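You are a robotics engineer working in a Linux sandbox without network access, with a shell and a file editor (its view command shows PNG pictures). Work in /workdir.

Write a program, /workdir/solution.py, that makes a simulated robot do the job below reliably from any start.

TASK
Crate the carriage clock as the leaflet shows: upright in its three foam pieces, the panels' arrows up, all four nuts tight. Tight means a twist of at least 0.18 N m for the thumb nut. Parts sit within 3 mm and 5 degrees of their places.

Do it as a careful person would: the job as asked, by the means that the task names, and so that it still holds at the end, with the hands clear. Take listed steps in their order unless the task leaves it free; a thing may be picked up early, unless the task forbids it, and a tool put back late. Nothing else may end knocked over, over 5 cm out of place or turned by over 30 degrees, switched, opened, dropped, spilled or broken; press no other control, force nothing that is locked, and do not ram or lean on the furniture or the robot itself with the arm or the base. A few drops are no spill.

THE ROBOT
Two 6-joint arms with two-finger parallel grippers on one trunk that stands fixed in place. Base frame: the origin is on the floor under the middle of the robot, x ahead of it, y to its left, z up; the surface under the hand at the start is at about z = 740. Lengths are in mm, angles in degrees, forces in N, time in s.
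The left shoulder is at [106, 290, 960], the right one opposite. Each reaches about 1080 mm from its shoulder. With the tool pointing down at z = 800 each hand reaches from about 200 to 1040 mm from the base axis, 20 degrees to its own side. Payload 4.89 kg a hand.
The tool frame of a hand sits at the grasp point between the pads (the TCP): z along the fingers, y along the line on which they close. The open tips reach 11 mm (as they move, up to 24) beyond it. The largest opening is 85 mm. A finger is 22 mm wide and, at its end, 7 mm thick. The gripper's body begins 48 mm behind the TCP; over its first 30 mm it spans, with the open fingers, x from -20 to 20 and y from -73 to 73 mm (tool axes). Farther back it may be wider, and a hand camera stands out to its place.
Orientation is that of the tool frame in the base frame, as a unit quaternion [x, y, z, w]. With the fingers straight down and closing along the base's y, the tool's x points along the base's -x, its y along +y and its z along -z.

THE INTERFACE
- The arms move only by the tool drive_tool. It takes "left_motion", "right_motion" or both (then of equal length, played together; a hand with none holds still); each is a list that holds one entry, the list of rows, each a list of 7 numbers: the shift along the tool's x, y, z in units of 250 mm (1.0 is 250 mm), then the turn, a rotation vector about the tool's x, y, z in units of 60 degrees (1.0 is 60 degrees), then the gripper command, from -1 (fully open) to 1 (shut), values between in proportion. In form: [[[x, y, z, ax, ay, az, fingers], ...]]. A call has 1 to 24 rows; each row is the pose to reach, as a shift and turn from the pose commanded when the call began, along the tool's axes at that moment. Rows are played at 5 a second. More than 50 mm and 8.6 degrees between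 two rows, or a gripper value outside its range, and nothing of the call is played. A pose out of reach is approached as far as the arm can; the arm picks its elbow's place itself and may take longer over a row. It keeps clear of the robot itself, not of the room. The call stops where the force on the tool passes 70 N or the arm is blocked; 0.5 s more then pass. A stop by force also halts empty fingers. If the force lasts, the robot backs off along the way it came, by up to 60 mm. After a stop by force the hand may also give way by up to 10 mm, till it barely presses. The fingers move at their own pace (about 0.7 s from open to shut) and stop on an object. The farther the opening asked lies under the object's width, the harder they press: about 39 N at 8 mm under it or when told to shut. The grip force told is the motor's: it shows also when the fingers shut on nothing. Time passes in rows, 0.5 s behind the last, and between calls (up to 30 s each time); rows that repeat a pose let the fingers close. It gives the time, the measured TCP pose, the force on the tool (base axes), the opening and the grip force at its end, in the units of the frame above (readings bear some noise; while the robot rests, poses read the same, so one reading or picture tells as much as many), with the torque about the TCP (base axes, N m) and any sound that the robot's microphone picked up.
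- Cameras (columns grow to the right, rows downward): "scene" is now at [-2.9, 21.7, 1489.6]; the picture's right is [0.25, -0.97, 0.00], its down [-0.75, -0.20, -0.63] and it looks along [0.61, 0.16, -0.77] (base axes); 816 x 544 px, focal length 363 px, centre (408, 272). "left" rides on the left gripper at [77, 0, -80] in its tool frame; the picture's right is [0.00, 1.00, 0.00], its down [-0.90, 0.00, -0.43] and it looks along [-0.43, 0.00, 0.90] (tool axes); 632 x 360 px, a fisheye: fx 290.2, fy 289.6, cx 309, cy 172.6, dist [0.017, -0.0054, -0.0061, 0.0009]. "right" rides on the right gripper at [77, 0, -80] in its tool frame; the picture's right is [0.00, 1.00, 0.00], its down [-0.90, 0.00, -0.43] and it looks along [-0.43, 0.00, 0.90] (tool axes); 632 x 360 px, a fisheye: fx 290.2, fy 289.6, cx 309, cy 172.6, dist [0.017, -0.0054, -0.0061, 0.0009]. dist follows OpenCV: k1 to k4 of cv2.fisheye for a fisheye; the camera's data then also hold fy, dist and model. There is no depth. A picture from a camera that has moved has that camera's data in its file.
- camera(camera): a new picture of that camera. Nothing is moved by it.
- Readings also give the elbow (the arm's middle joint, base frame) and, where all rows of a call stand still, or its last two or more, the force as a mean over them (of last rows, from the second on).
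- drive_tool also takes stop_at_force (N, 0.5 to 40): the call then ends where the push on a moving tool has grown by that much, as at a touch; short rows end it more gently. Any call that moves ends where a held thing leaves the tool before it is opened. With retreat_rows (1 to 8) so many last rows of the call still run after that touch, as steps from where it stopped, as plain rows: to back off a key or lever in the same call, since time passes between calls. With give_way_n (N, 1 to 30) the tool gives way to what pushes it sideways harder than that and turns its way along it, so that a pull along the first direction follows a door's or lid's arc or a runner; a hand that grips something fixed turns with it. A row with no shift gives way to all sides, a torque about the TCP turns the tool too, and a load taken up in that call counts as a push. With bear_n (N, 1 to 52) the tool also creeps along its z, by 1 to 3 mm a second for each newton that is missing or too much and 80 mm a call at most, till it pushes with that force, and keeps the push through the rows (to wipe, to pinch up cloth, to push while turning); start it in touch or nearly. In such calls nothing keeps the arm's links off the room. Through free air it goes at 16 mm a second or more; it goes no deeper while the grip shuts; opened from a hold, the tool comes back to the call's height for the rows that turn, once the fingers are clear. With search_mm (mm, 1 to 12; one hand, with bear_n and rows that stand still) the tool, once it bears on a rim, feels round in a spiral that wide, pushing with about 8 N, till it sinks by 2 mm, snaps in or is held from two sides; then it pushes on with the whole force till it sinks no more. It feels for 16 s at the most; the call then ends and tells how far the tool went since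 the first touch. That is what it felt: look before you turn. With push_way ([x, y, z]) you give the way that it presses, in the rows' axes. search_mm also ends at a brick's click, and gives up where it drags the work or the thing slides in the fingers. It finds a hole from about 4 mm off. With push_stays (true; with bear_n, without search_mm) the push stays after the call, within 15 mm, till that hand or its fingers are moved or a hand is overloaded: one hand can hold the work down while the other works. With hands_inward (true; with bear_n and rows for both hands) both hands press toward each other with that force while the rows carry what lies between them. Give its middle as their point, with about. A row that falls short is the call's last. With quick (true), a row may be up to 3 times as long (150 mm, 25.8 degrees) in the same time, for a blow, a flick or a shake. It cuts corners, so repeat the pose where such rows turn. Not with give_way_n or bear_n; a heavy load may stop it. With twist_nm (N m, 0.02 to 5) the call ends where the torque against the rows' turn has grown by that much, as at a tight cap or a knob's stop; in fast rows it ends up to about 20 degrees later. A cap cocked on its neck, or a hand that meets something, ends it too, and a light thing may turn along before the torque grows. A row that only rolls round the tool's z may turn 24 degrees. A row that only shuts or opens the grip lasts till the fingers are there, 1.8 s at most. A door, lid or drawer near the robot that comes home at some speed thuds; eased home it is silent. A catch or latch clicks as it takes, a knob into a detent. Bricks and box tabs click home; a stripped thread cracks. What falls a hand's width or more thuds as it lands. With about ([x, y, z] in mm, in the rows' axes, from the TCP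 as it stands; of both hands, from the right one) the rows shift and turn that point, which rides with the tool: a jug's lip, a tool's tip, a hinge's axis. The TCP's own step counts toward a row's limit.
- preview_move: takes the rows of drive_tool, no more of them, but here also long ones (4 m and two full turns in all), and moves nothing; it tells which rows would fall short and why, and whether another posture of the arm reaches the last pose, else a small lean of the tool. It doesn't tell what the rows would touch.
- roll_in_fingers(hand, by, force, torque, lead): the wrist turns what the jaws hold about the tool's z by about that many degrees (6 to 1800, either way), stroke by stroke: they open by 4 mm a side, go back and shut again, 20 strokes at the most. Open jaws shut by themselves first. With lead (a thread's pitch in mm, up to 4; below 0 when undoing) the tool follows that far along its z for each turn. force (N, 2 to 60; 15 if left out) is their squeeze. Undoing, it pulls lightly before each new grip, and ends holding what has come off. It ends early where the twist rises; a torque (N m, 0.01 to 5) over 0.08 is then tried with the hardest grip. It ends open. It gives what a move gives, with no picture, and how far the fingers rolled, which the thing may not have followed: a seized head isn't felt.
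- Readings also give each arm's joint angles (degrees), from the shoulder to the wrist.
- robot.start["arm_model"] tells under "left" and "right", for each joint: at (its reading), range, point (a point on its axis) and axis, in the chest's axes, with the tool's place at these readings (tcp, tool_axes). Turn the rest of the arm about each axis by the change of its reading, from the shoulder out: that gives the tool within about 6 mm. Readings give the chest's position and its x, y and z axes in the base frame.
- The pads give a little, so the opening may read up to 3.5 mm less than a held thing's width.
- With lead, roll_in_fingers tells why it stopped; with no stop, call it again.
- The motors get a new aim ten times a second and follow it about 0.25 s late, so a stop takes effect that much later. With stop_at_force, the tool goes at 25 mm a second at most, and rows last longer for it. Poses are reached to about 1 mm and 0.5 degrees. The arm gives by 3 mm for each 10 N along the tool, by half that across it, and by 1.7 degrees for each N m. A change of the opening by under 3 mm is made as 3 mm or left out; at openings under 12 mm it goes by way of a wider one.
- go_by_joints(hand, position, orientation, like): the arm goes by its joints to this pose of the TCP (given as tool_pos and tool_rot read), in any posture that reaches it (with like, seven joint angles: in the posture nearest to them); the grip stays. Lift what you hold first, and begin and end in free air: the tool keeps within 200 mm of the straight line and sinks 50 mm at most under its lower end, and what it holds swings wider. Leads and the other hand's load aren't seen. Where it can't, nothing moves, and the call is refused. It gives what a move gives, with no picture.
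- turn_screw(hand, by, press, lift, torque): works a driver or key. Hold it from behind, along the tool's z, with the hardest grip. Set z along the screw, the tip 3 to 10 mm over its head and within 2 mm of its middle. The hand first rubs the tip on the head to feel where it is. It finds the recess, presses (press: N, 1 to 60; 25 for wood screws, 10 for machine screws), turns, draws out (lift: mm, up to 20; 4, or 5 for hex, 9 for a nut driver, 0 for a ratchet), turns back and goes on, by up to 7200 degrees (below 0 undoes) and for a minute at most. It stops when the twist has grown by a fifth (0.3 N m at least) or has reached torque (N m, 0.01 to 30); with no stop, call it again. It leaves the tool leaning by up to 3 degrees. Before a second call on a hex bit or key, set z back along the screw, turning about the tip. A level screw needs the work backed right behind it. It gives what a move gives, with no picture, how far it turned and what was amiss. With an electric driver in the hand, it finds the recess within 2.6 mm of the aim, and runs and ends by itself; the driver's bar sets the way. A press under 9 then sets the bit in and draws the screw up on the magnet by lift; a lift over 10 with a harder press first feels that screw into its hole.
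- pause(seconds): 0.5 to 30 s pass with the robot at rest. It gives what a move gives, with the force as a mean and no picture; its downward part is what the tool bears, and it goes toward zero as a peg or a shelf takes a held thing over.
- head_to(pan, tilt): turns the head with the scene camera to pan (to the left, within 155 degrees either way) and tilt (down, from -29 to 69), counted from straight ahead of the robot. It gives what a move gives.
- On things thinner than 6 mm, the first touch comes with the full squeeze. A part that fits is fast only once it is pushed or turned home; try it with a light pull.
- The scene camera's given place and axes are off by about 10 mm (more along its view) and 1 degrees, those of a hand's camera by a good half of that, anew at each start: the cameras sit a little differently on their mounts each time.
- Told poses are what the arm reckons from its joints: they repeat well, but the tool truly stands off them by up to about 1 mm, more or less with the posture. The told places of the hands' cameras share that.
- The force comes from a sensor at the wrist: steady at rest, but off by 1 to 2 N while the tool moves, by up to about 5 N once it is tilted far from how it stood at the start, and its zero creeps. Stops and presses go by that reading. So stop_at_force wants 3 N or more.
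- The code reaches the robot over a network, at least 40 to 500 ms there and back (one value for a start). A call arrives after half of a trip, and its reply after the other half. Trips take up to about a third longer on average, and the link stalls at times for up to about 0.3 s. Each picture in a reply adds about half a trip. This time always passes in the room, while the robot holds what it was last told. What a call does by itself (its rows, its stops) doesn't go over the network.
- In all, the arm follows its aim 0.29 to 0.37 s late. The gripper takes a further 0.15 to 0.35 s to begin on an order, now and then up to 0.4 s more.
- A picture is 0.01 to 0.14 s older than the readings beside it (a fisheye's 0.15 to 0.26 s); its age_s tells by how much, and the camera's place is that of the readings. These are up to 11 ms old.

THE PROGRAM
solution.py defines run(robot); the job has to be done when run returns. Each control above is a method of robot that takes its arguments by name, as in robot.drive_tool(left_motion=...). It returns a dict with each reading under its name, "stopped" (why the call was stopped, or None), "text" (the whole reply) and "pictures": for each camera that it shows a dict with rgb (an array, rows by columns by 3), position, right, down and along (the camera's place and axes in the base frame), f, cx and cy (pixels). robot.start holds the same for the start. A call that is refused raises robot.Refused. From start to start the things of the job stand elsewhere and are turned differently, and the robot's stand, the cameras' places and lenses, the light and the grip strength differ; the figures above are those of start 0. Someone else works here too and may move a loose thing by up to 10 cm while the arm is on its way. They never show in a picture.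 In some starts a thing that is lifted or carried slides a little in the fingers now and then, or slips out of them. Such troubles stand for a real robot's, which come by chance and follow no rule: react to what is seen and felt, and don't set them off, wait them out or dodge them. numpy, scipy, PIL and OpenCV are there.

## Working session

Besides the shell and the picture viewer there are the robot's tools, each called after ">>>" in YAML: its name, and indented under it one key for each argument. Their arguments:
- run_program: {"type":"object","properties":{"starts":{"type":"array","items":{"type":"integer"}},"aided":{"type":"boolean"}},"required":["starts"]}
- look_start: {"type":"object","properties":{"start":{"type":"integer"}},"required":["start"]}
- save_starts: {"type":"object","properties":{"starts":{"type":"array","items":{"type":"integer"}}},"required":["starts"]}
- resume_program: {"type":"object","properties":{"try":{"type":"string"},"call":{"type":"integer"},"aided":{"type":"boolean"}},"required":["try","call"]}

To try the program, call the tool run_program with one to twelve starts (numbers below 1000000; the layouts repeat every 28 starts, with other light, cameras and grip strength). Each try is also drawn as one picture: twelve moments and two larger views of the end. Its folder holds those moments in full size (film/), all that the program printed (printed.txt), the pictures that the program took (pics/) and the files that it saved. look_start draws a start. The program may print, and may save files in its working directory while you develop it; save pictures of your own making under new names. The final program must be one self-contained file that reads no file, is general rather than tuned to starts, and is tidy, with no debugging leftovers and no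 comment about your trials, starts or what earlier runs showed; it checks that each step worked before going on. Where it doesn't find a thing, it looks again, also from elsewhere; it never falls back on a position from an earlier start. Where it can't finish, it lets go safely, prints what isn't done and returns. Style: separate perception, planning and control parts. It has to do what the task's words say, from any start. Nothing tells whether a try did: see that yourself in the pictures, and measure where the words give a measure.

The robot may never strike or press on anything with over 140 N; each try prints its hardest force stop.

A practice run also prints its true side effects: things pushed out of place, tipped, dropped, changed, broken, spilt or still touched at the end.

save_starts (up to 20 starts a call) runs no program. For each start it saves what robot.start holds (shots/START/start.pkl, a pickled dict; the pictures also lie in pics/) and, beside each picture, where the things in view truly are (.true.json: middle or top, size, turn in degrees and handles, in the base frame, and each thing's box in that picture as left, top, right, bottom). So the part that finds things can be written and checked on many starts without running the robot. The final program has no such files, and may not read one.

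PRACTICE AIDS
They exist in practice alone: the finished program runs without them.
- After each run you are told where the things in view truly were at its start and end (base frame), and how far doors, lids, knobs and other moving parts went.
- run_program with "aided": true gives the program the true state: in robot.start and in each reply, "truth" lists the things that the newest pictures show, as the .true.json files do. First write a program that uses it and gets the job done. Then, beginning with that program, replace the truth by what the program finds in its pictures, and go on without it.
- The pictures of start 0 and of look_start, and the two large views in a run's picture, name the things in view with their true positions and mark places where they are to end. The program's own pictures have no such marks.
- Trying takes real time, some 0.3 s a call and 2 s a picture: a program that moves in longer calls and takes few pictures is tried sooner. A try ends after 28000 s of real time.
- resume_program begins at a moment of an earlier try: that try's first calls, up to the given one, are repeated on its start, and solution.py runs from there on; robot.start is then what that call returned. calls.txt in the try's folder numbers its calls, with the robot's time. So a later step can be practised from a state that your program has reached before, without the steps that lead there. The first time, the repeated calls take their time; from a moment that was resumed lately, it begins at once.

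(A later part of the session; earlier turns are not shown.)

```bash
cd /workdir && cat src/a_*.py src/b_*.py src/c_*.py
```

```text
import itertools
import math
from dataclasses import dataclass, replace
from functools import cached_property, lru_cache

import cv2
import numpy as np
from scipy import ndimage
from scipy.linalg import block_diag
from scipy.spatial import cKDTree
from scipy.spatial.transform import Rotation


# ======================================================================
# Geometry (mm and degrees; a pose is a 4 x 4 matrix)
# ======================================================================

UP = np.array([0.0, 0.0, 1.0])
DOWN = np.diag([-1.0, 1.0, -1.0])     # fingers down, camera on the robot's side


def unit(v):
    v = np.asarray(v, float)
    return v / np.maximum(np.linalg.norm(v, axis=-1, keepdims=True), 1e-9)


def spin(rotvec):
    """Rotation matrix of a rotation vector given in degrees."""
    return Rotation.from_rotvec(np.asarray(rotvec, float), degrees=True).as_matrix()


def rot_x(angle):
    c, s = math.cos(math.radians(angle)), math.sin(math.radians(angle))
    return np.array([[1.0, 0, 0], [0, c, -s], [0, s, c]])


def rot_y(angle):
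    c, s = math.cos(math.radians(angle)), math.sin(math.radians(angle))
    return np.array([[c, 0, s], [0, 1.0, 0], [-s, 0, c]])


def rot_z(angle):
    c, s = math.cos(math.radians(angle)), math.sin(math.radians(angle))
    return np.array([[c, -s, 0], [s, c, 0], [0, 0, 1.0]])


def rotvec_of(rot):
    return Rotation.from_matrix(rot[:3, :3]).as_rotvec(degrees=True)


def pose(position=(0, 0, 0), rot=None):
    T = np.eye(4)
    T[:3, 3] = position
    if rot is not None:
        T[:3, :3] = rot
    return T


def flat_pose(x, y, z, yaw=0.0):
    return pose((x, y, z), rot_z(yaw))


def inv(T):
    return pose(-T[:3, :3].T @ T[:3, 3], T[:3, :3].T)


def poses(positions, rots):
    """A stack of poses."""
    positions, rots = np.asarray(positions, float), np.asarray(rots, float)
    T = np.zeros(np.broadcast_shapes(positions.shape[:-1], rots.shape[:-2]) + (4, 4))
    T[..., :3, :3], T[..., :3, 3], T[..., 3, 3] = rots, positions, 1.0
    return T


def apply(T, points):
    return np.asarray(points, float) @ T[:3, :3].T + T[:3, 3]


def shifted(T, by):
    """The pose moved by a vector of the outer frame."""
    return pose(T[:3, 3] + np.asarray(by, float), T[:3, :3])


def yaw_of(T):
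    return math.degrees(math.atan2(T[1, 0], T[0, 0]))


def tilt_of(T):
    return math.degrees(math.acos(np.clip(T[2, 2], -1, 1)))


def wrap(angle, period=360.0):
    return (angle + period / 2) % period - period / 2


def gap(A, B):
    """Distance and angle between two poses."""
    return (float(np.linalg.norm(A[:3, 3] - B[:3, 3])),
            float(np.linalg.norm(rotvec_of(A[:3, :3].T @ B[:3, :3]))))


def blend(A, B, share):
    turn = rotvec_of(A[:3, :3].T @ B[:3, :3])
    return pose(A[:3, 3] + share * (B[:3, 3] - A[:3, 3]), A[:3, :3] @ spin(share * turn))


def frame_with_z(z, x_hint=(1.0, 0.0, 0.0)):
    """A rotation with the given z axis and its x axis nearest to the hint."""
    z = unit(z)
    x = np.asarray(x_hint, float) - z * np.dot(x_hint, z)
    if np.linalg.norm(x) < 1e-3:
        x = np.cross(z, (0.0, 1.0, 0.1))
    x = unit(x)
    return np.column_stack([x, np.cross(z, x), z])


def box_distance(points, boxes):
    """Distance of each point to the nearest of some axis-aligned boxes, negative inside."""
    middle, half = boxes.mean(1), (boxes[:, 1] - boxes[:, 0]) / 2
    x, y, z = (np.abs(points[:, k] - middle[:, k, None]) - half[:, k, None] for k in range(3))
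    outside = np.sqrt(np.maximum(x, 0) ** 2 + np.maximum(y, 0) ** 2 + np.maximum(z, 0) ** 2)
    return (outside + np.minimum(np.maximum(np.maximum(x, y), z), 0)).min(0)


def within(points, bounds, margin):
    """Which points lie in a box, or within a margin of it."""
    inside = (points > bounds[0] - margin) & (points < bounds[1] + margin)
    return inside[:, 0] & inside[:, 1] & inside[:, 2]


def grid_points(*axes):
    return np.stack(np.meshgrid(*axes, indexing="ij"), -1).reshape(-1, len(axes))


def lean_of(tool):
    """The rotation vector that leans a tool from straight down to where it points."""
    axis = np.cross(-UP, tool[:3, 2])
    return unit(axis) * math.degrees(math.acos(np.clip(-tool[2, 2], -1, 1)))


def heading_of(tool):
    """A tool's turn about its own axis, counted like a yaw: 0 with the camera on the robot's side."""
    return yaw_of(spin(-lean_of(tool)) @ tool[:3, :3] @ DOWN)


def tool_pose(position, heading=0.0, lean=(0.0, 0.0, 0.0)):
    return pose(position, spin(lean) @ rot_z(heading) @ DOWN)


def backed(tool, distance):
    """A tool pose drawn back along the fingers."""
    return tool @ pose((0.0, 0.0, -distance))
from a_geometry import *


# ======================================================================
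# Shapes of the parts and of the hand
# ======================================================================

class Shape:
    """A rigid shape made of blocks (x0, x1, y0, y1, z0, z1), less some cut-outs.

    It holds boxes that hide things, solids for clearance tests, and points along its
    edges for matching with pictures. Rings (x, y, z, radius, facing) are circular edges
    of a face that looks up (1) or down (-1), a hole's with a negative radius;
    rods (x, y, z0, z1, radius) are upright cylinders, seen by their outline.
    """

    def __init__(self, blocks=(), cuts=(), rings=(), rods=(), extras=(), step=3.0):
        self.boxes = np.zeros((0, 2, 3))
        self.ridges = []          # straight convex edges: both ends and the normal of one face
        self._rows = []
        if len(blocks):
            self._add_blocks(np.reshape(blocks, (-1, 3, 2)), np.reshape(cuts, (-1, 3, 2)), step)
        for x, y, z, radius, facing in rings:
            for a in np.linspace(0, 2 * np.pi, int(max(12, 7 * radius / step)), endpoint=False):
                c, s = math.cos(a), math.sin(a)
                wall = (c, s, 0) if radius > 0 else facing * UP
                self._add_point((x + radius * c, y + radius * s, z), (-s, c, 0), facing * UP, wall, (99, 99), 0)
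        for x, y, z0, z1, radius in rods:
            for z, side in itertools.product(np.arange(z0 + 1, z1, step), (-radius, radius)):
                self._add_point((x, y, z), UP, 0 * UP, 0 * UP, (99, 99), side)
        rows = np.array(self._rows)
        self.points, self.tangents = rows[:, 0:3], rows[:, 3:6]
        self.normals = rows[:, 6:12].reshape(-1, 2, 3)
        self.face_widths, self.bulge = rows[:, 12:14], rows[:, 14]
        self.samples = np.random.default_rng(0).permutation(np.flatnonzero(self.bulge == 0))
        self.solids = np.concatenate([self.boxes, np.reshape(extras, (-1, 3, 2)).transpose(0, 2, 1)])
        self.screens = self.boxes if len(blocks) else self.solids
        self.bounds = np.array([self.solids[:, 0].min(0), self.solids[:, 1].max(0)])
        self.corners = grid_points(*self.bounds.T)
        self.hull = np.concatenate([grid_points(*box.T) for box in self.solids])
        self.centre = self.bounds.mean(0)
        self.radius = float(np.linalg.norm(self.bounds[1] - self.centre))
        inner = (self.points - 2.5 * self.normals.sum(1))[self.samples]
        self.inner = inner[box_distance(inner, self.solids) < 0]

    def _add_point(self, point, tangent, normal_a, normal_b, widths, bulge):
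        self._rows.append([*point, *tangent, *normal_a, *normal_b, *widths, bulge])

    def _add_blocks(self, blocks, cuts, step):
        planes = [np.unique(np.concatenate([blocks[:, k].ravel(), cuts[:, k].ravel()])) for k in range(3)]
        middles = np.stack(np.meshgrid(*[(p[1:] + p[:-1]) / 2 for p in planes], indexing="ij"), -1)

        def covered(boxes):
            inside = (middles[..., None, :] > boxes[:, :, 0]) & (middles[..., None, :] < boxes[:, :, 1])
            return inside.all(-1).any(-1)

        full = covered(blocks) & ~covered(cuts)
        self.boxes = self._merge_cells(full.copy(), planes)
        for axis in range(3):
            order = [axis, (axis + 1) % 3, (axis + 2) % 3]
            self._add_edges(np.pad(full, 1).transpose(order), [planes[k] for k in order], np.eye(3)[order], step)

    @staticmethod
    def _merge_cells(left, planes):
        boxes = []
        while left.any():
            lo = np.argwhere(left)[0]
            hi = lo + 1
            for axis in range(3):
                while hi[axis] < left.shape[axis]:
                    wider = hi + np.eye(3, dtype=int)[axis]
                    if not left[tuple(map(slice, lo, wider))].all():
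                        break
                    hi = wider
            left[tuple(map(slice, lo, hi))] = False
            boxes.append([[planes[k][end[k]] for k in range(3)] for end in (lo, hi)])
        return np.array(boxes, float)

    def _add_edges(self, full, planes, axes, step):
        """Edges along axes[0] lie where one or three of the four cells round a grid line are solid."""
        for j, k in itertools.product(range(len(planes[1])), range(len(planes[2]))):
            around = full[1:-1, j:j + 2, k:k + 2]
            start = 0
            for pattern, run in itertools.groupby(map(tuple, around.reshape(-1, 4))):
                first, start = start, start + len(list(run))
                if sum(pattern) not in (1, 3):
                    continue
                convex = sum(pattern) == 1
                a, b = divmod(pattern.index(convex), 2)
                sign = -1 if convex else 1
                normals = sign * (2 * a - 1) * axes[1], sign * (2 * b - 1) * axes[2]
                cells = full[first + 1]
                widths = (self._face_width(cells[j] != cells[j + 1], planes[2], k, b),
                          self._face_width(cells[:, k] != cells[:, k + 1], planes[1], j, a))
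                lo, hi = planes[0][first], planes[0][start]
                if convex:
                    self.ridges.append([np.array([t, planes[1][j], planes[2][k]]) @ axes for t in (lo, hi)] + [normals[0]])
                count = int(max(2, round((hi - lo) / step)))
                for t in np.linspace(lo, hi, 2 * count + 1)[1::2]:
                    point = np.array([t, planes[1][j], planes[2][k]]) @ axes
                    self._add_point(point, axes[0], *normals, widths, 0)

    @staticmethod
    def _face_width(is_face, plane, index, upward):
        end = index
        while is_face[end + upward]:
            end += 1 if upward else -1
        return abs(plane[end] - plane[index])


def block(length, width, z0, z1, x=0.0, y=0.0):
    return (x - length / 2, x + length / 2, y - width / 2, y + width / 2, z0, z1)


TABLE_Z = 740.0
CORNERS = [(-1, -1), (1, -1), (1, 1), (-1, 1)]
ROD_OFFSET = 68.0
ROD_XY = [(ROD_OFFSET * a, ROD_OFFSET * b) for a, b in CORNERS]
DECK_Z = 26.0
ROD_TOP_Z = 172.0
NUT_HEIGHT = 16.0


def foam(height, cuts):
    notches = [block(23, 23, 0, height, 63 * a, 63 * b) for a, b in CORNERS]
    return Shape([block(126, 126, 0, height)], notches + cuts)


# Each part has its origin in the middle of its underside (a post: in its middle).
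SHAPES = {
    "base": Shape([block(170, 170, 16, DECK_Z)]
                  + [block(40, 40, 0, 16, 64 * a, 64 * b) for a, b in CORNERS]
                  + [block(104, 10, DECK_Z, 34, y=79 * a) for a in (-1, 1)]
                  + [block(10, 104, DECK_Z, 34, x=79 * a) for a in (-1, 1)],
                  rings=[(x, y, ROD_TOP_Z, -2.8, 1) for x, y in ROD_XY],
                  rods=[(x, y, DECK_Z + 10, ROD_TOP_Z - 3, 2.8) for x, y in ROD_XY],
                  extras=[block(6, 6, DECK_Z, ROD_TOP_Z, x, y) for x, y in ROD_XY]),
    "cradle": foam(34, [block(51, 51, 12, 34)]),
    "collar": foam(54, [block(51, 51, 0, 54)]),
    "pad": foam(20, [block(27, 33, 0, 20, x=30 * a) for a in (-1, 1)]),
    "clock": Shape([block(47, 47, 0, 6), block(44.6, 44.6, 6, 62), block(47, 47, 62, 67)],
                   extras=[block(30, 6, 67, 75)]),
    "post": Shape([block(30, 30, -55, 55)],
                  [block(8, 8, -55, 55), block(12, 8, -55, 55, x=15), block(8, 12, -55, 55, y=15)]),
    "panel": Shape([block(116, 6, 0, 109)]),
    "top": Shape([block(170, 170, 0, 6), block(90, 18, 6, 20)], rings=[(x, y, 6, -4.2, 1) for x, y in ROD_XY]),
    "bar": Shape([block(170, 24, 0, 12)], rings=[(ROD_OFFSET * a, 0, 12, -4.2, 1) for a in (-1, 1)]),
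    "nut": Shape(rings=[(0, 0, NUT_HEIGHT, 13.6, 1), (0, 0, NUT_HEIGHT, -3.0, 1), (0, 0, 5, 13.6, -1),
                        (0, 0, 0, 8.5, -1), (0, 0, 0, -3.0, -1)],
                 rods=[(0, 0, 6, NUT_HEIGHT, 13.6), (0, 0, 0, 4, 8.5)],
                 extras=[block(*size, 5, NUT_HEIGHT) for size in ((26, 7), (23, 13), (13, 23), (7, 26))]
                 + [block(12, 12, 0, 5)], step=2.5),
    "pegboard": Shape([block(110, 110, 0, 8)], extras=[block(6, 6, 8, 26, 34 * a, 34 * b) for a, b in CORNERS]),
    "rack": Shape([block(150, 150, 0, 6)]),
}
END_OVER_END = pose(rot=rot_z(90) @ rot_x(180))     # leaves a post looking the same


def tip_reach(opening):
    """How far the finger tips reach beyond the TCP; they swing on a four-bar linkage."""
    return -32.6 + math.sqrt(57.15 ** 2 - (min(opening, 86) / 2 - 5.2) ** 2)


def both_fingers(blocks):
    return blocks + [(x0, x1, -y1, -y0, z0, z1) for x0, x1, y0, y1, z0, z1 in blocks]


@lru_cache(maxsize=None)
def hand_shape(opening):
    """Fingers, links, body and camera in the tool frame, for an opening in whole mm."""
    half, tip = opening / 2, tip_reach(opening)
    links = [(-11, 11, half, half + 7.5, tip - 42, tip),
             (-11, 11, half, half + 14, tip - 44, tip - 9),
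             (-14, 14, half, half + 31, tip - 62, tip - 44),
             (-19, 19, min(half + 2, 20), (half + 104) / 2, -70, tip - 58),
             (-19, 19, 0, 73, -105, -66)]
    body = [block(40, 50, -105, -48), block(76, 44, -190, -100), block(44, 76, -190, -100),
            block(62, 62, -190, -100), (-56, -30, -16, 16, -125, -87),
            (30, 64, -6, 6, -134, -108), (62, 100, -15, 15, -125, -88)]
    return Shape(both_fingers(links) + body, step=5.0)


def pad_shape(opening):
    """The two grey finger pads as the hand's own camera sees them."""
    half, tip = opening / 2, tip_reach(opening)
    return Shape(both_fingers([(-10.8, 10.8, half + 0.1, half + 6.9, tip - 38.2, tip - 3.4)]), step=1.5)


@dataclass(eq=False)
class Body:
    """A shape at a pose T: in the base frame, in the frame of the body it sits on, or in a hand's tool frame."""
    kind: str
    T: np.ndarray
    on_hand: bool = False
    shape: Shape = None
    sits_on: object = None
    support: float = 0.0
    only_in: object = None

    def __post_init__(self):
        self.shape = self.shape or SHAPES[self.kind]

    @property
    def world(self):
        return self.sits_on.T @ self.T if self.sits_on else self.T

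    def pose_in(self, view):
        return view.tool @ self.T if self.on_hand else self.world

    @property
    def centre(self):
        return apply(self.world, self.shape.centre)

    @property
    def corners(self):
        return apply(self.world, self.shape.corners)


def clearance(shape, T, bodies, enough=12.0):
< truncated lines 372-462 >
...):
        return self.tool @ self.mount.T

    @cached_property
    def finger_boxes(self):
        boxes = hand_shape(round(self.opening)).boxes
        return boxes[boxes[:, 1, 2] > -80] + np.array([[-1.0], [1.0]])

    @cached_property
    def tints(self):
        logs = np.log(cv2.GaussianBlur(self.rgb, (3, 3), 0).astype(np.float32) + 12)
        return np.dstack([logs[..., 0] - logs[..., 1], logs[..., 2] - logs[..., 1], logs.mean(2)])

    def mask(self, colour):
        if colour not in self._masks:
            low, high = np.transpose(COLOURS[colour]) + self.mount.tint
            self._masks[colour] = cv2.inRange(self.tints, low, high) > 0
        return self._masks[colour]

    @cached_property
    def edge_maps(self):
        """For eight directions: how near each pixel is to a colour edge of that direction (0 to 255)."""
        smooth = cv2.GaussianBlur(np.sqrt(self.rgb.astype(np.float32) + 20) * 24, (0, 0), 1.0)
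        dx, dy = cv2.Sobel(smooth, cv2.CV_32F, 1, 0), cv2.Sobel(smooth, cv2.CV_32F, 0, 1)
        xx, yy, xy = (dx * dx).sum(2), (dy * dy).sum(2), (dx * dy).sum(2)
        across, strength = 0.5 * np.arctan2(2 * xy, xx - yy), np.sqrt(np.hypot(xx - yy, 2 * xy))
        edges = cv2.Canny(*[(strength * f(across)).astype(np.int16) for f in (np.cos, np.sin)], 25, 50, L2gradient=True)
        maps = []
        for k in range(8):
            along = (edges > 0) & (np.abs(wrap(np.degrees(across) + 90 - 22.5 * k, 180)) < 20)
            distance = cv2.distanceTransform((~along).astype(np.uint8), cv2.DIST_L2, 3)
            maps.append((255 / (1 + (distance / 2.0) ** 2)).astype(np.uint8))
        return np.array(maps)

    @cached_property
    def clear(self):
        """Mask of the pixels that are neither outside the lens's circle nor covered by the fingers."""
        width, height = self.lens.size
        pixels = grid_points(np.arange(0, height, 4) + 1.5, np.arange(0, width, 4) + 1.5)[:, ::-1]
        eye = self.mount.T[:3, 3]
        far = eye + 250 * self.lens.rays(pixels) @ self.mount.T[:3, :3].T
        free = self.lens.covers(pixels, 2) & ~rays_blocked(far, eye, self.finger_boxes)
        return np.kron(free.reshape(-(-height // 4), -1), np.ones((4, 4), bool))[:height, :width]

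    def project(self, points):
        camera = self.camera.astype(points.dtype)
        return self.lens.project((points - camera[:3, 3]) @ camera[:3, :3])

    def cells(self, pixels):
        """Row and column indices of pixel positions; those beyond the picture fall on its rim."""
        return tuple(np.clip(np.rint(pixels[..., k]).astype(int), 0, self.lens.size[k] - 1) for k in (1, 0))

    def edge_nearness(self, pixels, along):
        direction = np.rint(np.arctan2(along[..., 1], along[..., 0]) * (8 / np.pi)).astype(int) % 8
        return self.edge_maps[(direction, *self.cells(pixels))] / np.float32(255)

    def hits_plane(self, pixels, z):
        camera = self.camera
        rays = self.lens.rays(pixels) @ camera[:3, :3].T
        return camera[:3, 3] + rays * ((z - camera[2, 3]) / np.minimum(rays[..., 2:], -1e-3))


def sample(image, pixels):
    """Bilinear look-up of an image at an array of pixel positions."""
    flat = np.asarray(pixels, np.float32).reshape(-1, 2)
    padded = np.resize(flat, (max(1, -(-len(flat) // 1024)), 1024, 2))
    values = cv2.remap(image, padded, None, cv2.INTER_LINEAR, borderMode=cv2.BORDER_REPLICATE)
    return values.reshape(-1, *image.shape[2:])[:len(flat)].reshape(*pixels.shape[:-1], *image.shape[2:])


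def rays_blocked(starts, eye, boxes, skip=1.5):
    """Which of the lines from the starts to the eye pass through any of the boxes."""
    way = (eye - starts).astype(np.float32)
    length = np.linalg.norm(way, axis=1, keepdims=True)
    slope = length / np.where(np.abs(way) < 1e-4, 1e-4, way)
    starts, boxes = starts.astype(np.float32), boxes.astype(np.float32)
    near, far = np.float32(skip), length
    for k in range(3):
        a = (boxes[:, 0, k] - starts[:, k, None]) * slope[:, k, None]
        b = (boxes[:, 1, k] - starts[:, k, None]) * slope[:, k, None]
        near, far = np.maximum(near, np.minimum(a, b)), np.minimum(far, np.maximum(a, b))
    return (near < far).any(1)


def hidden(points, view, bodies, fingers=True):
    """Which points the view cannot see for the bodies or its own fingers."""
    eye = view.camera[:3, 3]
    blocked = np.zeros(len(points), bool)
    if not len(points):
        return blocked
    middle = points.mean(0)
    way, reach = middle - eye, np.linalg.norm(points - middle, axis=1).max()
    screens = [(view.tool, view.finger_boxes)] if fingers else []
    for body in bodies:
        T = body.pose_in(view)
        offset = apply(T, body.shape.centre) - eye
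        along = np.clip(offset @ way / (way @ way), 0, 1)
        if np.linalg.norm(offset - along * way) < body.shape.radius + reach * along + 5:
            screens.append((T, body.shape.screens))
    for T, boxes in screens:
        back = inv(T)
        blocked |= rays_blocked(apply(back, points), apply(back, eye), boxes)
    return blocked


def visible_edges(body, view, others, spacing=2.5):
    """Edge points of a body that a view shows well: indices, places, pixels and pixel normals."""
    shape, T, eye = body.shape, body.pose_in(view), view.camera[:3, 3]
    sight = apply(inv(T), eye) - shape.points
    distance = np.linalg.norm(sight, axis=1)
    sight /= distance[:, None]
    scale = view.lens.focal[0] / distance
    facing = np.einsum("nij,nj->ni", shape.normals, sight)
    thin = (facing.min(1) > 0) & ((facing * shape.face_widths).min(1) * scale < 3.0)
    across = np.cross(shape.tangents, sight)
    usable = ((facing.max(1) > 0.03) | (shape.bulge != 0)) & ~thin & (np.linalg.norm(across, axis=1) > 0.25)
    index = np.flatnonzero(usable)
    index = index[::max(1, int(spacing / (3.0 * scale.mean())))]
    local = shape.points[index] + shape.bulge[index, None] * unit(across[index])
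    points = apply(T, local)
    pixels = view.project(points)
    keep = view.lens.covers(pixels)
    probes = apply(T, local + 0.4 * shape.normals[index].sum(1))[keep]
    screens = [body] + [other for other in others if other is not body]
    keep[keep] = ~hidden(probes, view, screens, fingers=body.kind != "fingers")
    index, points, pixels = index[keep], points[keep], pixels[keep]
    along = unit(view.project(points + 0.5 * shape.tangents[index] @ T[:3, :3].T) - pixels)
    return index, points, pixels, along[:, ::-1] * (-1, 1)


def find_steps(view, pixels, normals, reach):
    """The three best colour steps across each edge point: offsets (pixels) and strengths."""
    offsets = np.arange(-reach - 2, reach + 2.1, 0.5)
    lines = pixels[:, None] + offsets[:, None] * normals[:, None]
    along = (normals[:, ::-1] * (-1, 1))[:, None]
    strips = [sample(view.rgb, lines + t * along).astype(np.float32) for t in (-1.3, 0.0, 1.3)]
    profile = (strips[0] + strips[1] + strips[2]) / 3
    slope = np.linalg.norm(ndimage.gaussian_filter1d(profile, 1.3, axis=1, order=1), axis=2) * 2
    sideways = np.linalg.norm(ndimage.gaussian_filter1d(strips[2] - strips[0], 1.3, axis=1), axis=2) / 2.6
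    before, middle, after = slope[:, 2:-4], slope[:, 3:-3], slope[:, 4:-2]
    strength = (middle - 1.2 * sideways[:, 3:-3]) / np.sqrt((profile[:, 3:-3].mean(2) + 25) / 150)
    strength = np.where((middle > before) & (middle >= after), np.maximum(strength, 0), 0)
    fine = offsets[3:-3] + 0.25 * (after - before) / np.maximum(2 * middle - before - after, 1e-3)
    best = np.argsort(-strength * np.exp(-0.5 * (offsets[3:-3] / (reach + 1)) ** 2), axis=1)[:, :3]
    return np.take_along_axis(fine, best, 1), np.take_along_axis(strength, best, 1)


def step_weight(strength):
    return strength ** 2 / (strength ** 2 + 6.0 ** 2)


@dataclass
class EdgeMatch:
    """Colour steps found near the edges of one body in one view."""
    body: Body
    view: View
    index: np.ndarray
    points: np.ndarray
    gradient: np.ndarray     # pixels across the edge for each mm that its point moves
    offsets: np.ndarray
    strengths: np.ndarray

    def agreement(self, tolerance=1.0):
        return (step_weight(self.strengths) * np.exp(-0.5 * (self.offsets / tolerance) ** 2)).max(1)


def match_edges(body, view, others, reach):
    index, points, pixels, normals = visible_edges(body, view, others)
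    if len(index) < 3:
        return None
    moved = view.project(points[:, None] + 0.1 * np.eye(3))
    gradient = np.einsum("nkj,nj->nk", moved - pixels[:, None], normals) / 0.1
    return EdgeMatch(body, view, index, points, gradient, *find_steps(view, pixels, normals, reach))


def twist_pose(twist):
    return pose(twist[:3], spin(twist[3:]))


def twist_between(A, B):
    D = inv(A) @ B
    return np.concatenate([D[:3, 3], rotvec_of(D)])


def twist_rows(T, points, gradient):
    """How pixel offsets change with a small shift (mm) and turn (degrees) of the frame T."""
    local = gradient @ T[:3, :3]
    return np.hstack([local, np.radians(np.cross(apply(inv(T), points), local))])


# How far a pose is expected to lie from its first guess: x, y, z (mm), then turns (degrees).
RESTING = (30, 30, 0.5, 0.05, 0.05, 20)
FREE = (20, 20, 20, 20, 20, 20)
MOUNT_SPREAD = (5, 5, 5, 1, 1, 1)
ARM_SPREAD = (0.25, 0.25, 0.25, 0.03, 0.03, 0.03)


def fit(free, views, others=(), fixed=(), reaches=(8, 5, 3, 2), arm_spread=None):
    """Move bodies and mounts until the bodies' edges lie on colour steps in the views.

    free maps each body or mount to its expected spread (or covariance). Fixed bodies are matched but stay;
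    the others only hide things. With arm_spread each view's pose may give a little, too.
    Sets each body's support: the share of its visible edges that the pictures confirm.
    """
    free = dict(free)
    bodies = [b for b in free if isinstance(b, Body)] + list(fixed)
    screens = bodies + [b for b in others if b not in bodies]
    if arm_spread is not None:
        free.update({view: arm_spread for view in views})
    name = {item: "tool" if isinstance(item, View) else "T" for item in free}
    guess = {item: getattr(item, name[item]).copy() for item in free}
    column = {item: 6 * k for k, item in enumerate(free)}
    stiffness = block_diag(*[np.linalg.inv(np.diag(np.square(s, dtype=float)) if np.ndim(s) == 1 else s)
                             for s in free.values()])

    def matches_at(reach):
        pairs = [(b, v) for v in views for b in bodies if b.only_in in (None, v)]
        return [m for m in (match_edges(b, v, screens, reach) for b, v in pairs) if m]

    for reach in reaches:
        terms = []
        for m in matches_at(reach):
            frames = [(m.body, m.body.pose_in(m.view), 1), (m.view.mount, m.view.camera, -1)]
            if not m.body.on_hand:
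                frames.append((m.view, m.view.tool, -1))
            if m.body.sits_on:
                frames.append((m.body.sits_on, m.body.sits_on.T, 1))
            frames = [f for f in frames if f[0] in free]
            if frames:
                terms.append((m, np.concatenate([column[item] + np.arange(6) for item, _, _ in frames]),
                              np.hstack([sign * twist_rows(T, m.points, m.gradient) for _, T, sign in frames])))
        away = np.concatenate([twist_between(guess[item], getattr(item, name[item])) for item in free])
        step = np.zeros(len(away))
        for scale in np.geomspace(0.7 * reach, max(0.6, 0.2 * reach), 4):
            H, b = stiffness.copy(), -stiffness @ away
            for m, columns, J in terms:
                misfit = (m.offsets - (J @ step[columns])[:, None]) / scale
                weights = step_weight(m.strengths) * np.exp(-0.5 * misfit ** 2)
                pick = np.arange(len(J)), weights.argmax(1)
                weighted = J.T * weights[pick]
                H[np.ix_(columns, columns)] += weighted @ J
                b[columns] += weighted @ m.offsets[pick]
            step = np.linalg.solve(H, b)
        for item, k in column.items():
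            setattr(item, name[item], getattr(item, name[item]) @ twist_pose(step[k:k + 6]))

    matches = matches_at(2)
    for body in bodies:
        votes = np.concatenate([m.agreement() for m in matches if m.body is body] + [np.zeros(5)])
        body.support = float(votes.mean())
    return matches


def edge_votes(shape, candidates, view, count=48, mask=None):
    """For a stack of poses: summed edge nearness of the edge points that face a view, and their number."""
    pick = shape.samples[:count]
    local = (inv(view.camera) @ candidates).astype(np.float32)
    turn = local[:, :3, :3].transpose(0, 2, 1)
    points = shape.points[pick].astype(np.float32) @ turn + local[:, None, :3, 3]
    facing = np.zeros(points.shape[:2], bool)
    for side in range(2):
        facing |= np.einsum("npk,npk->np", shape.normals[pick, side].astype(np.float32) @ turn, points) < 0
    pixels = view.lens.project(points)
    along = view.lens.project(points + shape.tangents[pick].astype(np.float32) @ turn) - pixels
    seen = facing & (view.clear if mask is None else mask)[view.cells(pixels)]
    return (view.edge_nearness(pixels, along) * seen).sum(1), seen.sum(1)


def colour_share(points, views, colour):
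    """For each set of points in a stack: how often the views show them in a colour, of the times they can."""
    hits, seen = 0, 1e-3
    for view in views:
        cells = view.cells(view.project(points.astype(np.float32)))
        hits = hits + (view.mask(colour)[cells] & view.clear[cells]).sum(-1)
        seen = seen + view.clear[cells].sum(-1)
    return hits / seen


def calibrate_tint(views):
    """The commonest light tint under the cameras is the bench mat's."""
    tints = []
    for view in views:
        spots = grid_points(np.arange(480, 680, 8.0), view.camera[1, 3] + np.arange(-250, 250, 8.0), [TABLE_Z])
        cells = view.cells(view.project(spots))
        tints.append(view.tints[cells][view.clear[cells]])
    tints = np.vstack(tints)
    levels = np.arange(-0.3, 0.2, 0.01)
    counts = ndimage.gaussian_filter(np.histogram2d(*tints[tints[:, 2] > 4.4, :2].T, levels)[0], 2)
    views[0].mount.tint[:2] = levels[list(np.unravel_index(counts.argmax(), counts.shape))] + 0.005


def calibrate_on_fingers(views):
    """Set the mount of one hand's camera so that the finger pads fall on their pictures."""
    mount = views[0].mount
    pads = [Body("fingers", pose(), True, pad_shape(view.opening), only_in=view) for view in views]
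    shifts = grid_points(np.arange(-12, 12.1, 1.5), np.arange(-12, 12.1, 1.5), np.arange(-18, 18.1, 2))
    shifts = shifts @ mount.T[:3, :3].T
    votes = sum(edge_votes(pad.shape, view.tool @ poses(-shifts, np.eye(3)), view, 80, np.ones_like(view.clear))[0]
                for pad, view in zip(pads, views))
    mount.T = shifted(mount.T, shifts[votes.argmax()])
    fit({mount: MOUNT_SPREAD}, views, fixed=pads, reaches=(6, 4, 3, 2))
    for view in views:
        del view.clear
    return pads
```

```bash
cd /workdir && sed -n '215,231p' src/b_*.py && sed -n '1,80p' src/c_*.py
```

```text
    def corners(self):
        return apply(self.world, self.shape.corners)


def clearance(shape, T, bodies, enough=12.0):
    """The least gap between a shape at a pose and some bodies, negative where they overlap."""
    least = enough
    for body in bodies:
        if np.linalg.norm(apply(T, shape.centre) - body.centre) > shape.radius + body.shape.radius + enough:
            continue
        between = inv(body.world) @ T
        for a, b, D in ((shape, body.shape, between), (body.shape, shape, inv(between))):
            points = apply(D, a.points)
            points = points[within(points, b.bounds, max(least, 0.0))]
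            if len(points):
                least = min(least, float(box_distance(points, b.solids).min()))
    return least
from b_shapes import *


# ======================================================================
# Perception: hand cameras and the fitting of shapes to their pictures
# ======================================================================

NOMINAL_MOUNT = pose((77.0, 0.0, -80.0), rot_z(90) @ rot_x(-25.55))

# Ranges of log red/green and log blue/green, both counted from the bench mat's, and of log brightness.
COLOURS = {
    "mat": ((-0.06, 0.06), (-0.06, 0.06), (4.2, 6.0)),
    "plywood": ((0.05, 0.55), (-0.65, -0.13), (3.0, 6.0)),
    "pine": ((0.20, 0.75), (-0.95, -0.33), (2.9, 6.0)),
    "mahogany": ((0.22, 0.65), (-0.52, -0.06), (3.4, 5.3)),
    "brass": ((-0.02, 0.60), (-1.70, -0.45), (3.0, 6.0)),
    "pink": ((0.16, 0.55), (0.00, 0.26), (4.3, 6.0)),
    "white": ((-0.01, 0.22), (-0.10, 0.12), (4.3, 6.0)),
    "paper": ((-0.05, 0.30), (-0.30, 0.12), (4.2, 6.0)),
    "black": ((-0.10, 0.20), (-0.08, 0.20), (2.4, 4.5)),
    "red": ((0.70, 3.00), (-0.40, 0.35), (2.8, 6.0)),
}


class Lens:
    """Projection of a pinhole or fisheye camera, from the data of one of its pictures."""

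    def __init__(self, picture):
        self.focal = np.array([picture["f"], picture.get("fy", picture["f"])], float)
        self.middle = np.array([picture["cx"], picture["cy"]], float)
        self.fisheye = picture.get("model") == "fisheye"
        self.dist = np.resize(np.append(picture.get("dist", []), np.zeros(4)), 4)
        self.size = np.array(picture["rgb"].shape[1::-1])

    def _radius(self, angle):
        if not self.fisheye:
            return np.tan(np.minimum(angle, 1.5))
        k, t = self.dist.tolist(), angle * angle
        return angle * (1 + t * (k[0] + t * (k[1] + t * (k[2] + t * k[3]))))

    def project(self, local):
        r = np.hypot(local[..., 0], local[..., 1]) + 1e-6
        scale = self._radius(np.minimum(np.arctan2(r, local[..., 2]), 1.5)) / r
        return local[..., :2] * scale[..., None] * self.focal.astype(local.dtype) + self.middle.astype(local.dtype)

    def rays(self, pixels):
        d = (np.asarray(pixels, float) - self.middle) / self.focal
        r = np.linalg.norm(d, axis=-1, keepdims=True) + 1e-9
        angles = np.linspace(0, 1.45, 400)
        angle = np.interp(r, self._radius(angles), angles)
        return np.concatenate([d / r * np.sin(angle), np.cos(angle)], -1)

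    def covers(self, pixels, margin=4):
        inside = ((pixels > margin) & (pixels < self.size - 1 - margin)).all(-1)
        return inside & (np.linalg.norm((pixels - self.middle) / self.focal, axis=-1) < 1.04)


class Mount:
    """Where a camera truly sits on its hand, and the tint in which it shows the bench mat."""

    def __init__(self):
        self.T = NOMINAL_MOUNT.copy()
        self.tint = np.zeros(3)


class View:
    """One picture of a hand camera, with the pose and opening of that hand."""

    def __init__(self, picture, mount, tool, opening):
        self.rgb = np.ascontiguousarray(picture["rgb"][..., :3], np.uint8)
        self.lens = Lens(picture)
        self.mount = mount
        self.opening = opening
        self._masks = {}
        left, _, right = np.linalg.svd(np.column_stack([picture[k] for k in ("right", "down", "along")]))
        self.tool = pose(tool[:3, 3], left @ right @ NOMINAL_MOUNT[:3, :3].T)

    @property
    def camera(self):
        return self.tool @ self.mount.T
```

```bash
cd /workdir && cat src/d_*.py
```

```text
from c_camera import *


# ======================================================================
# Perception: finding the parts
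# ======================================================================

def picture_lines(view):
    """The straight edges in a picture, as pairs of rays in the camera's frame."""
    focal, middle = view.lens.focal[0], np.array([440.0, 250.0])
    flat = grid_points(np.arange(2 * middle[1]), np.arange(2 * middle[0]))[:, ::-1] - middle
    source = view.lens.project(np.column_stack([flat, np.full(len(flat), focal)]).astype(np.float32))
    straight = cv2.remap(view.rgb, source.reshape(int(2 * middle[1]), -1, 2), None, cv2.INTER_LINEAR)
    detector = cv2.createLineSegmentDetector()
    found = [detector.detect((np.sqrt(straight[..., k] + 12.0) * 15.5).astype(np.uint8))[0] for k in (0, 2)]
    ends = np.concatenate([f.reshape(-1, 2, 2) for f in found if f is not None] + [np.zeros((0, 2, 2))]) - middle
    rays = unit(np.concatenate([ends, np.full((len(ends), 2, 1), focal)], 2))
    long = np.linalg.norm(rays[:, 0] - rays[:, 1], axis=1) * focal > 12
    return rays[long & view.clear[view.cells(view.lens.project(rays.mean(1)))]]


def points_along(lines, count):
    shares = np.linspace(0, 1, 2 * count + 1)[1::2, None]
    return lines[:, :1] * (1 - shares) + lines[:, 1:] * shares


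def line_votes(lines, views):
    """How many of the views show an edge along each line in space."""
    points = points_along(lines.astype(np.float32), 6)
    votes = np.zeros(len(lines))
    for view in views:
        pixels = view.project(points)
        nearness = view.edge_nearness(pixels, np.gradient(pixels, axis=1)) * view.clear[view.cells(pixels)]
        votes += np.clip(2.5 * nearness.mean(1) - 1, 0, 1)
    return votes


def space_lines(views):
    """Straight edges over the bench, as pairs of points: each is cut by two views and confirmed by more."""
    eyes = np.array([view.camera[:3, 3] for view in views])
    rays = [picture_lines(view) @ view.camera[:3, :3].T for view in views]
    normals = [unit(np.cross(r[:, 0], r[:, 1])) for r in rays]
    found = []
    for a, eye in enumerate(eyes):
        near = np.argsort(np.linalg.norm(eyes - eye, axis=1))[1:10]
        lines, owners = [np.zeros((0, 2, 3))], [np.zeros(0, int)]
        for b in near[:5]:
            slopes = np.einsum("aek,bk->abe", rays[a], normals[b])
            ranges = (normals[b] @ (eyes[b] - eye))[:, None] / np.where(np.abs(slopes) > 0.06, slopes, np.inf)
            heights = eye[2] + ranges * rays[a][:, None, :, 2]
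            i, j = np.nonzero(((ranges > 100) & (ranges < 800) & (heights > TABLE_Z - 6)).all(2))
            cut = eye + ranges[i, j, :, None] * rays[a][i]
            way = rays[b][j, 1] - rays[b][j, 0]
            shares = np.einsum("nek,nk->ne", unit(cut - eyes[b]) - rays[b][j, :1], way) / (way * way).sum(1)[:, None]
            overlap = np.diff(np.clip(shares, 0, 1))[:, 0] > 0.4 * np.maximum(np.ptp(shares, axis=1), 1)
            lines.append(cut[overlap])
            owners.append(i[overlap])
        lines, owners = np.concatenate(lines), np.concatenate(owners)
        votes = line_votes(lines, [views[b] for b in near])
        order = np.argsort(-votes)
        best = order[np.unique(owners[order], return_index=True)[1]]
        found += [(votes[k], lines[k]) for k in best if votes[k] > min(2.4, 0.7 * len(near))]
    lines = np.array([line for _, line in sorted(found, key=lambda f: -f[0])]).reshape(-1, 2, 3)
    return lines[distinct(np.hstack([lines.mean(1), np.abs(lines[:, 1] - lines[:, 0]) / 2]), 3.0)]


def distinct(points, radius):
    """Indices of the points that have no earlier one within a radius."""
    pairs = cKDTree(points).query_pairs(radius, output_type="ndarray")
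    return np.setdiff1d(np.arange(len(points)), pairs[:, 1])


@dataclass
class Look:
    """How a kind of thing looks, how many there are, and on what heights over the bench it is kept."""
    count: int
    colour: str
    rests: tuple = (0.0,)
    spread: tuple = RESTING
    mark: tuple = None       # a box that is white on one side only: the dial, the label


LOOKS = {
    "base": Look(1, "plywood"),
    "cradle": Look(1, "black"),
    "collar": Look(1, "white"),
    "pad": Look(1, "pink"),
    "clock": Look(1, "brass", mark=block(24, 0, 26, 50, y=-22.5)),
    "top": Look(1, "plywood", mark=block(76, 30, 6, 6, y=-32)),
    "bar": Look(2, "mahogany"),
    "post": Look(4, "pine", (0.0, 8.0)),
    "panel": Look(4, "plywood", (6.0,), (8, 8, 0.7, 4, 0.5, 5)),
    "rack": Look(1, "plywood"),
    "pegboard": Look(1, "plywood"),
    "nut": Look(4, "red"),
}
LIKELY, SURE = 0.45, 0.58      # merits of a find


def frames_along(ways, hints):
    """Rotations with their x along the ways and their y nearest to the hints."""
    x = unit(ways)
    y = unit(hints - x * (x * hints).sum(-1, keepdims=True))
    return np.stack([x, y, np.cross(x, y)], -1)


def place_all(stack, points):
    return points @ stack[:, :3, :3].transpose(0, 2, 1) + stack[:, None, :3, 3]


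def guesses_on_lines(shape, lines, roll_step):
    """Poses that lay an edge of a shape along a line, from one of its ends."""
    ridges = np.array(shape.ridges)
    ridges = np.concatenate([ridges, ridges[:, [1, 0, 2]]])
    lines = np.concatenate([lines, lines[:, ::-1]])
    sizes, lengths = (np.linalg.norm(a[:, 1] - a[:, 0], axis=1) for a in (ridges, lines))
    i, j = np.nonzero((sizes > 22) & (lengths[:, None] > 0.45 * sizes) & (lengths[:, None] < sizes + 8))
    ours = frames_along(ridges[:, 1] - ridges[:, 0], ridges[:, 2]).transpose(0, 2, 1)
    theirs = frames_along(lines[:, 1] - lines[:, 0], np.array([0.01, 0.0, 1.0]))
    for roll in range(0, 360, roll_step):
        rots = (theirs @ rot_x(roll))[i] @ ours[j]
        yield poses(lines[i, 0] - np.einsum("nab,nb->na", rots, ridges[j, 0]), rots)


def guesses_for_nuts(views, highest):
    """Poses of a nut, flat and tipped, wherever the views agree on red."""
    eyes = np.array([view.camera[:3, 3] for view in views])
    spots = [np.zeros((0, 3))]
    for view in views:
        pixels = np.argwhere(cv2.erode((view.mask("red") & view.clear).astype(np.uint8), np.ones((5, 5))))[::5, ::-1]
        spots += [view.hits_plane(pixels, z) for z in np.arange(TABLE_Z + 7, highest + 15, 7)]
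    spots = np.unique(np.rint(np.concatenate(spots) / 3.5), axis=0) * 3.5
    spots = spots[np.linalg.norm(spots[:, None, :2] - eyes[:, :2], axis=2).min(1) < 300]
    spots = spots[colour_share(spots[:, None] + grid_points((-5, 5), (-5, 5), (0,)), views, "red") > 0.6]
    for tip, heading in [(0, 0)] + list(itertools.product(range(25, 180, 22), range(0, 360, 30))):
        rot = rot_z(heading) @ rot_y(tip)
        yield poses(spots - rot @ SHAPES["nut"].centre, rot)


def heights_of(shape, stack):
    """How far a shape's lowest corner lies over the bench in each pose."""
    return (stack[:, 2, :3] @ shape.hull.T).min(1) + stack[:, 2, 3] - TABLE_Z


def is_upright(T):
    return T[..., 2, 2] > math.cos(math.radians(8))


def set_down(kind, stack):
    """Poses that are nearly those of a thing as it is kept, made so exactly; and which these are."""
    shape, rests = SHAPES[kind], np.array(LOOKS[kind].rests)
    if kind == "post":
        stack = np.where(stack[:, 2:3, 2:3] < 0, stack @ END_OVER_END, stack)
    misfit = stack[:, 2, 3, None] + shape.bounds[0, 2] - TABLE_Z - rests
    kept = is_upright(stack) & (np.abs(misfit).min(1) < 9)
    level = stack.copy()
    level[:, :3, :3] = frames_along(stack[:, :3, 0] * (1, 1, 0), np.cross(UP, stack[:, :3, 0]))
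    level[:, :3, 3] += (stack[:, :3, :3] - level[:, :3, :3]) @ (shape.bounds[1] * UP)
    level[:, 2, 3] = TABLE_Z + rests[np.abs(misfit).argmin(1)] - shape.bounds[0, 2]
    return np.where(kept[:, None, None], level, stack), kept


def inside_share(points, bodies, margin):
    """For each set of points in a stack: the share that lies in the bodies, or within a margin of them."""
    flat = points.reshape(-1, 3)
    inside = np.zeros(len(flat), bool)
    for body in bodies:
        local = apply(inv(body.world), flat)
        near = within(local, body.shape.bounds, margin)
        inside[near] |= box_distance(local[near], body.shape.solids) < margin
    return inside.reshape(points.shape[:-1]).mean(-1)


def mean_edge_votes(shape, stack, views, count=48):
    votes, seen = np.zeros(len(stack)), np.full(len(stack), count / 2)
    for view in views:
        near = np.linalg.norm(stack[:, :2, 3] - view.camera[:2, 3], axis=1) < 340
        more = edge_votes(shape, stack[near], view, count)
        votes[near] += more[0]
        seen[near] += more[1]
    return votes / seen


def climb(body, views, spread, rounds=(1.0, 0.6, 0.3), count=300, riders=()):
    """Move a body to the pose with the most edge votes among random ones around it, ever nearer."""
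    random = np.random.default_rng(1)
    pivot = pose(body.shape.centre)
    shapes = [(body.shape, pose())] + [(rider.shape, rider.T) for rider in riders]
    for scale in rounds:
        twists = random.normal(size=(count, 6)) * spread * scale * (np.arange(count) > 0)[:, None]
        moves = pivot @ poses(twists[:, :3], spin(twists[:, 3:])) @ inv(pivot)
        votes = sum(edge_votes(shape, body.pose_in(view) @ moves @ T, view, 90)[0]
                    for view in views for shape, T in shapes)
        body.T = body.T @ moves[votes.argmax()]


def best_views(body, views, count):
    """The nearest of the views that show most of a body."""
    def worth(view):
        shown = view.clear[view.cells(view.project(apply(body.world, body.shape.inner[:20])))].mean()
        return shown / np.linalg.norm(body.centre - view.camera[:3, 3])
    return sorted(views, key=worth, reverse=True)[:count]


def shown_share(body, view, others):
    """How much of a body a view should show."""
    points = apply(body.world, body.shape.inner[:30])
    others = [other for other in others if other is not body]
    return (view.clear[view.cells(view.project(points))] & ~hidden(points, view, others, fingers=False)).mean()


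def seen_share(points, colour, views, others):
    """Like colour_share for one set of points, without those that other bodies hide."""
    hits, seen = 0, 3
    for view in views:
        cells = view.cells(view.project(points))
        shown = view.clear[cells] & ~hidden(points, view, others, fingers=False)
        hits, seen = hits + (view.mask(colour)[cells] & shown).sum(), seen + shown.sum()
    return hits / seen


def merit(body, views, others):
    """How well edges and colour speak for a body that was just fitted."""
    points = apply(body.pose_in(views[0]), body.shape.inner[:60])
    others = [other for other in others if other is not body]
    return body.support * min(1.0, 1.3 * seen_share(points, LOOKS[body.kind].colour, views, others))


def turn_right_way(body, views, others):
    """Of the quarter turns about a body's own axis, take the one that its grooves or marks speak for."""
    mark = LOOKS[body.kind].mark
    if body.kind != "post" and not mark:
        return
    others = [other for other in others if other is not body]
    turns = [Body(body.kind, body.world @ pose(rot=rot_z(turn))) for turn in range(0, 360, 90)]
    worth = []
    for turned in turns:
        fit({}, views, others, [turned], reaches=())
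        worth.append(turned.support)
        if mark:
            spots = apply(turned.T, grid_points(*[np.linspace(*ends, 4) for ends in np.reshape(mark, (3, 2))]))
            plain = seen_share(spots, LOOKS[body.kind].colour, views, others + [turned])
            worth[-1] += seen_share(spots, "paper", views, others + [turned]) - plain
    best = int(np.argmax(worth))
    body.T, body.support = body.T @ pose(rot=rot_z(90 * best)), turns[best].support


class Finder:
    """Finds things in a set of views."""

    def __init__(self, views):
        self.views = views
        self.lines = space_lines(views)

    def guesses(self, kind, known, anyhow):
        """Likely poses, the best first: as things are kept, or lying anyhow and anywhere."""
        shape, colour = SHAPES[kind], LOOKS[kind].colour
        highest = 190 if anyhow else 20
        tumbles = anyhow or kind in ("post", "nut")
        if kind == "nut":
            stacks = guesses_for_nuts(self.views, TABLE_Z + highest)
        else:
            points = points_along(self.lines, 4)
            around = points[:, None] + grid_points((-4, 4), (-4, 4), (0,))[:, None]
            fresh = inside_share(points, known, 3.0) < 0.7
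            fresh &= colour_share(around, self.views, colour).max(1) > 0.4
            stacks = guesses_on_lines(shape, self.lines[fresh], 15 if tumbles else 90)
        likely = []
        for stack in stacks:
            stack, kept = set_down(kind, stack)
            heights = heights_of(shape, stack)
            stack = stack[kept | tumbles & (heights > -5) & (heights < highest)]
            likely.append(stack)
        stack = np.concatenate(likely)
        stack = stack[np.unique(np.rint(self.signature(shape, stack) / 3), axis=0, return_index=True)[1]]
        worth = mean_edge_votes(shape, stack, self.views, 16)
        stack = stack[np.argsort(-worth)[:6000]]
        points = place_all(stack, shape.inner[:16])
        worth = mean_edge_votes(shape, stack, self.views, 64) * colour_share(points, self.views, colour) ** 0.5
        stack = stack[np.argsort(-worth * (inside_share(points, known, -1.0) < 0.2))[:1500]]
        return stack[distinct(self.signature(shape, stack), 5.0)]

    @staticmethod
    def signature(shape, stack):
        """Numbers that are alike for poses that fill the same room."""
        arms = stack[:, :3, :3] * (shape.bounds[1] - shape.centre)
        spread = (arms @ arms.transpose(0, 2, 1))[:, [0, 1, 2, 0, 0, 1], [0, 1, 2, 1, 2, 2]] / shape.radius
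        twist = (np.abs(arms[:, :2]).sum(2) if shape.ridges else np.zeros((len(stack), 0)))
        return np.hstack([place_all(stack, shape.centre[None])[:, 0], spread, twist])

    def settle(self, body, known):
        """Fit a guess to the views; tells its merit."""
        views = best_views(body, self.views, 6)
        for reaches in ((5, 3), (3, 2)):
            level, kept = set_down(body.kind, body.T[None])
            body.T = level[0]
            spread = LOOKS[body.kind].spread if kept[0] else FREE
            if reaches[0] > 3:
                climb(body, views, np.minimum(spread, (4, 4, 4, 3, 3, 3)))
            else:
                turn_right_way(body, views, known)
            fit({body: spread}, views, known, reaches=reaches)
        return merit(body, views, known)

    def find(self, kind, count, known, least, anyhow=False):
        """Up to so many bodies of a kind that are not among the known ones and have some merit."""
        tried = []

        def clashes(body, bodies):
            return inside_share(apply(body.T, body.shape.inner[:40])[None], bodies, 0.5)[0] > 0.25

        for T in self.guesses(kind, known, anyhow):
            sure = [body for worth, body in tried if worth > SURE]
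            if len(sure) >= count and len(tried) > count + 1 or len(tried) > 8 + 3 * count:
                break
            body = Body(kind, T)
            if not clashes(body, sure):
                tried.append((self.settle(body, known + sure), body))
        found = []
        self.tried = tried  # dev
        for worth, body in sorted(tried, key=lambda t: -t[0]):
            if worth > least and len(found) < count and not clashes(body, known + found):
                found.append(body)
                body.worth = worth  # dev
        return found

    def add_missing(self, bodies, kinds, least, anyhow=False):
        """Add to a list of bodies what it lacks of some kinds."""
        for kind in kinds:
            lacking = LOOKS[kind].count - sum(body.kind == kind for body in bodies)
            if lacking > 0:
                bodies += self.find(kind, lacking, bodies, least, anyhow)
```

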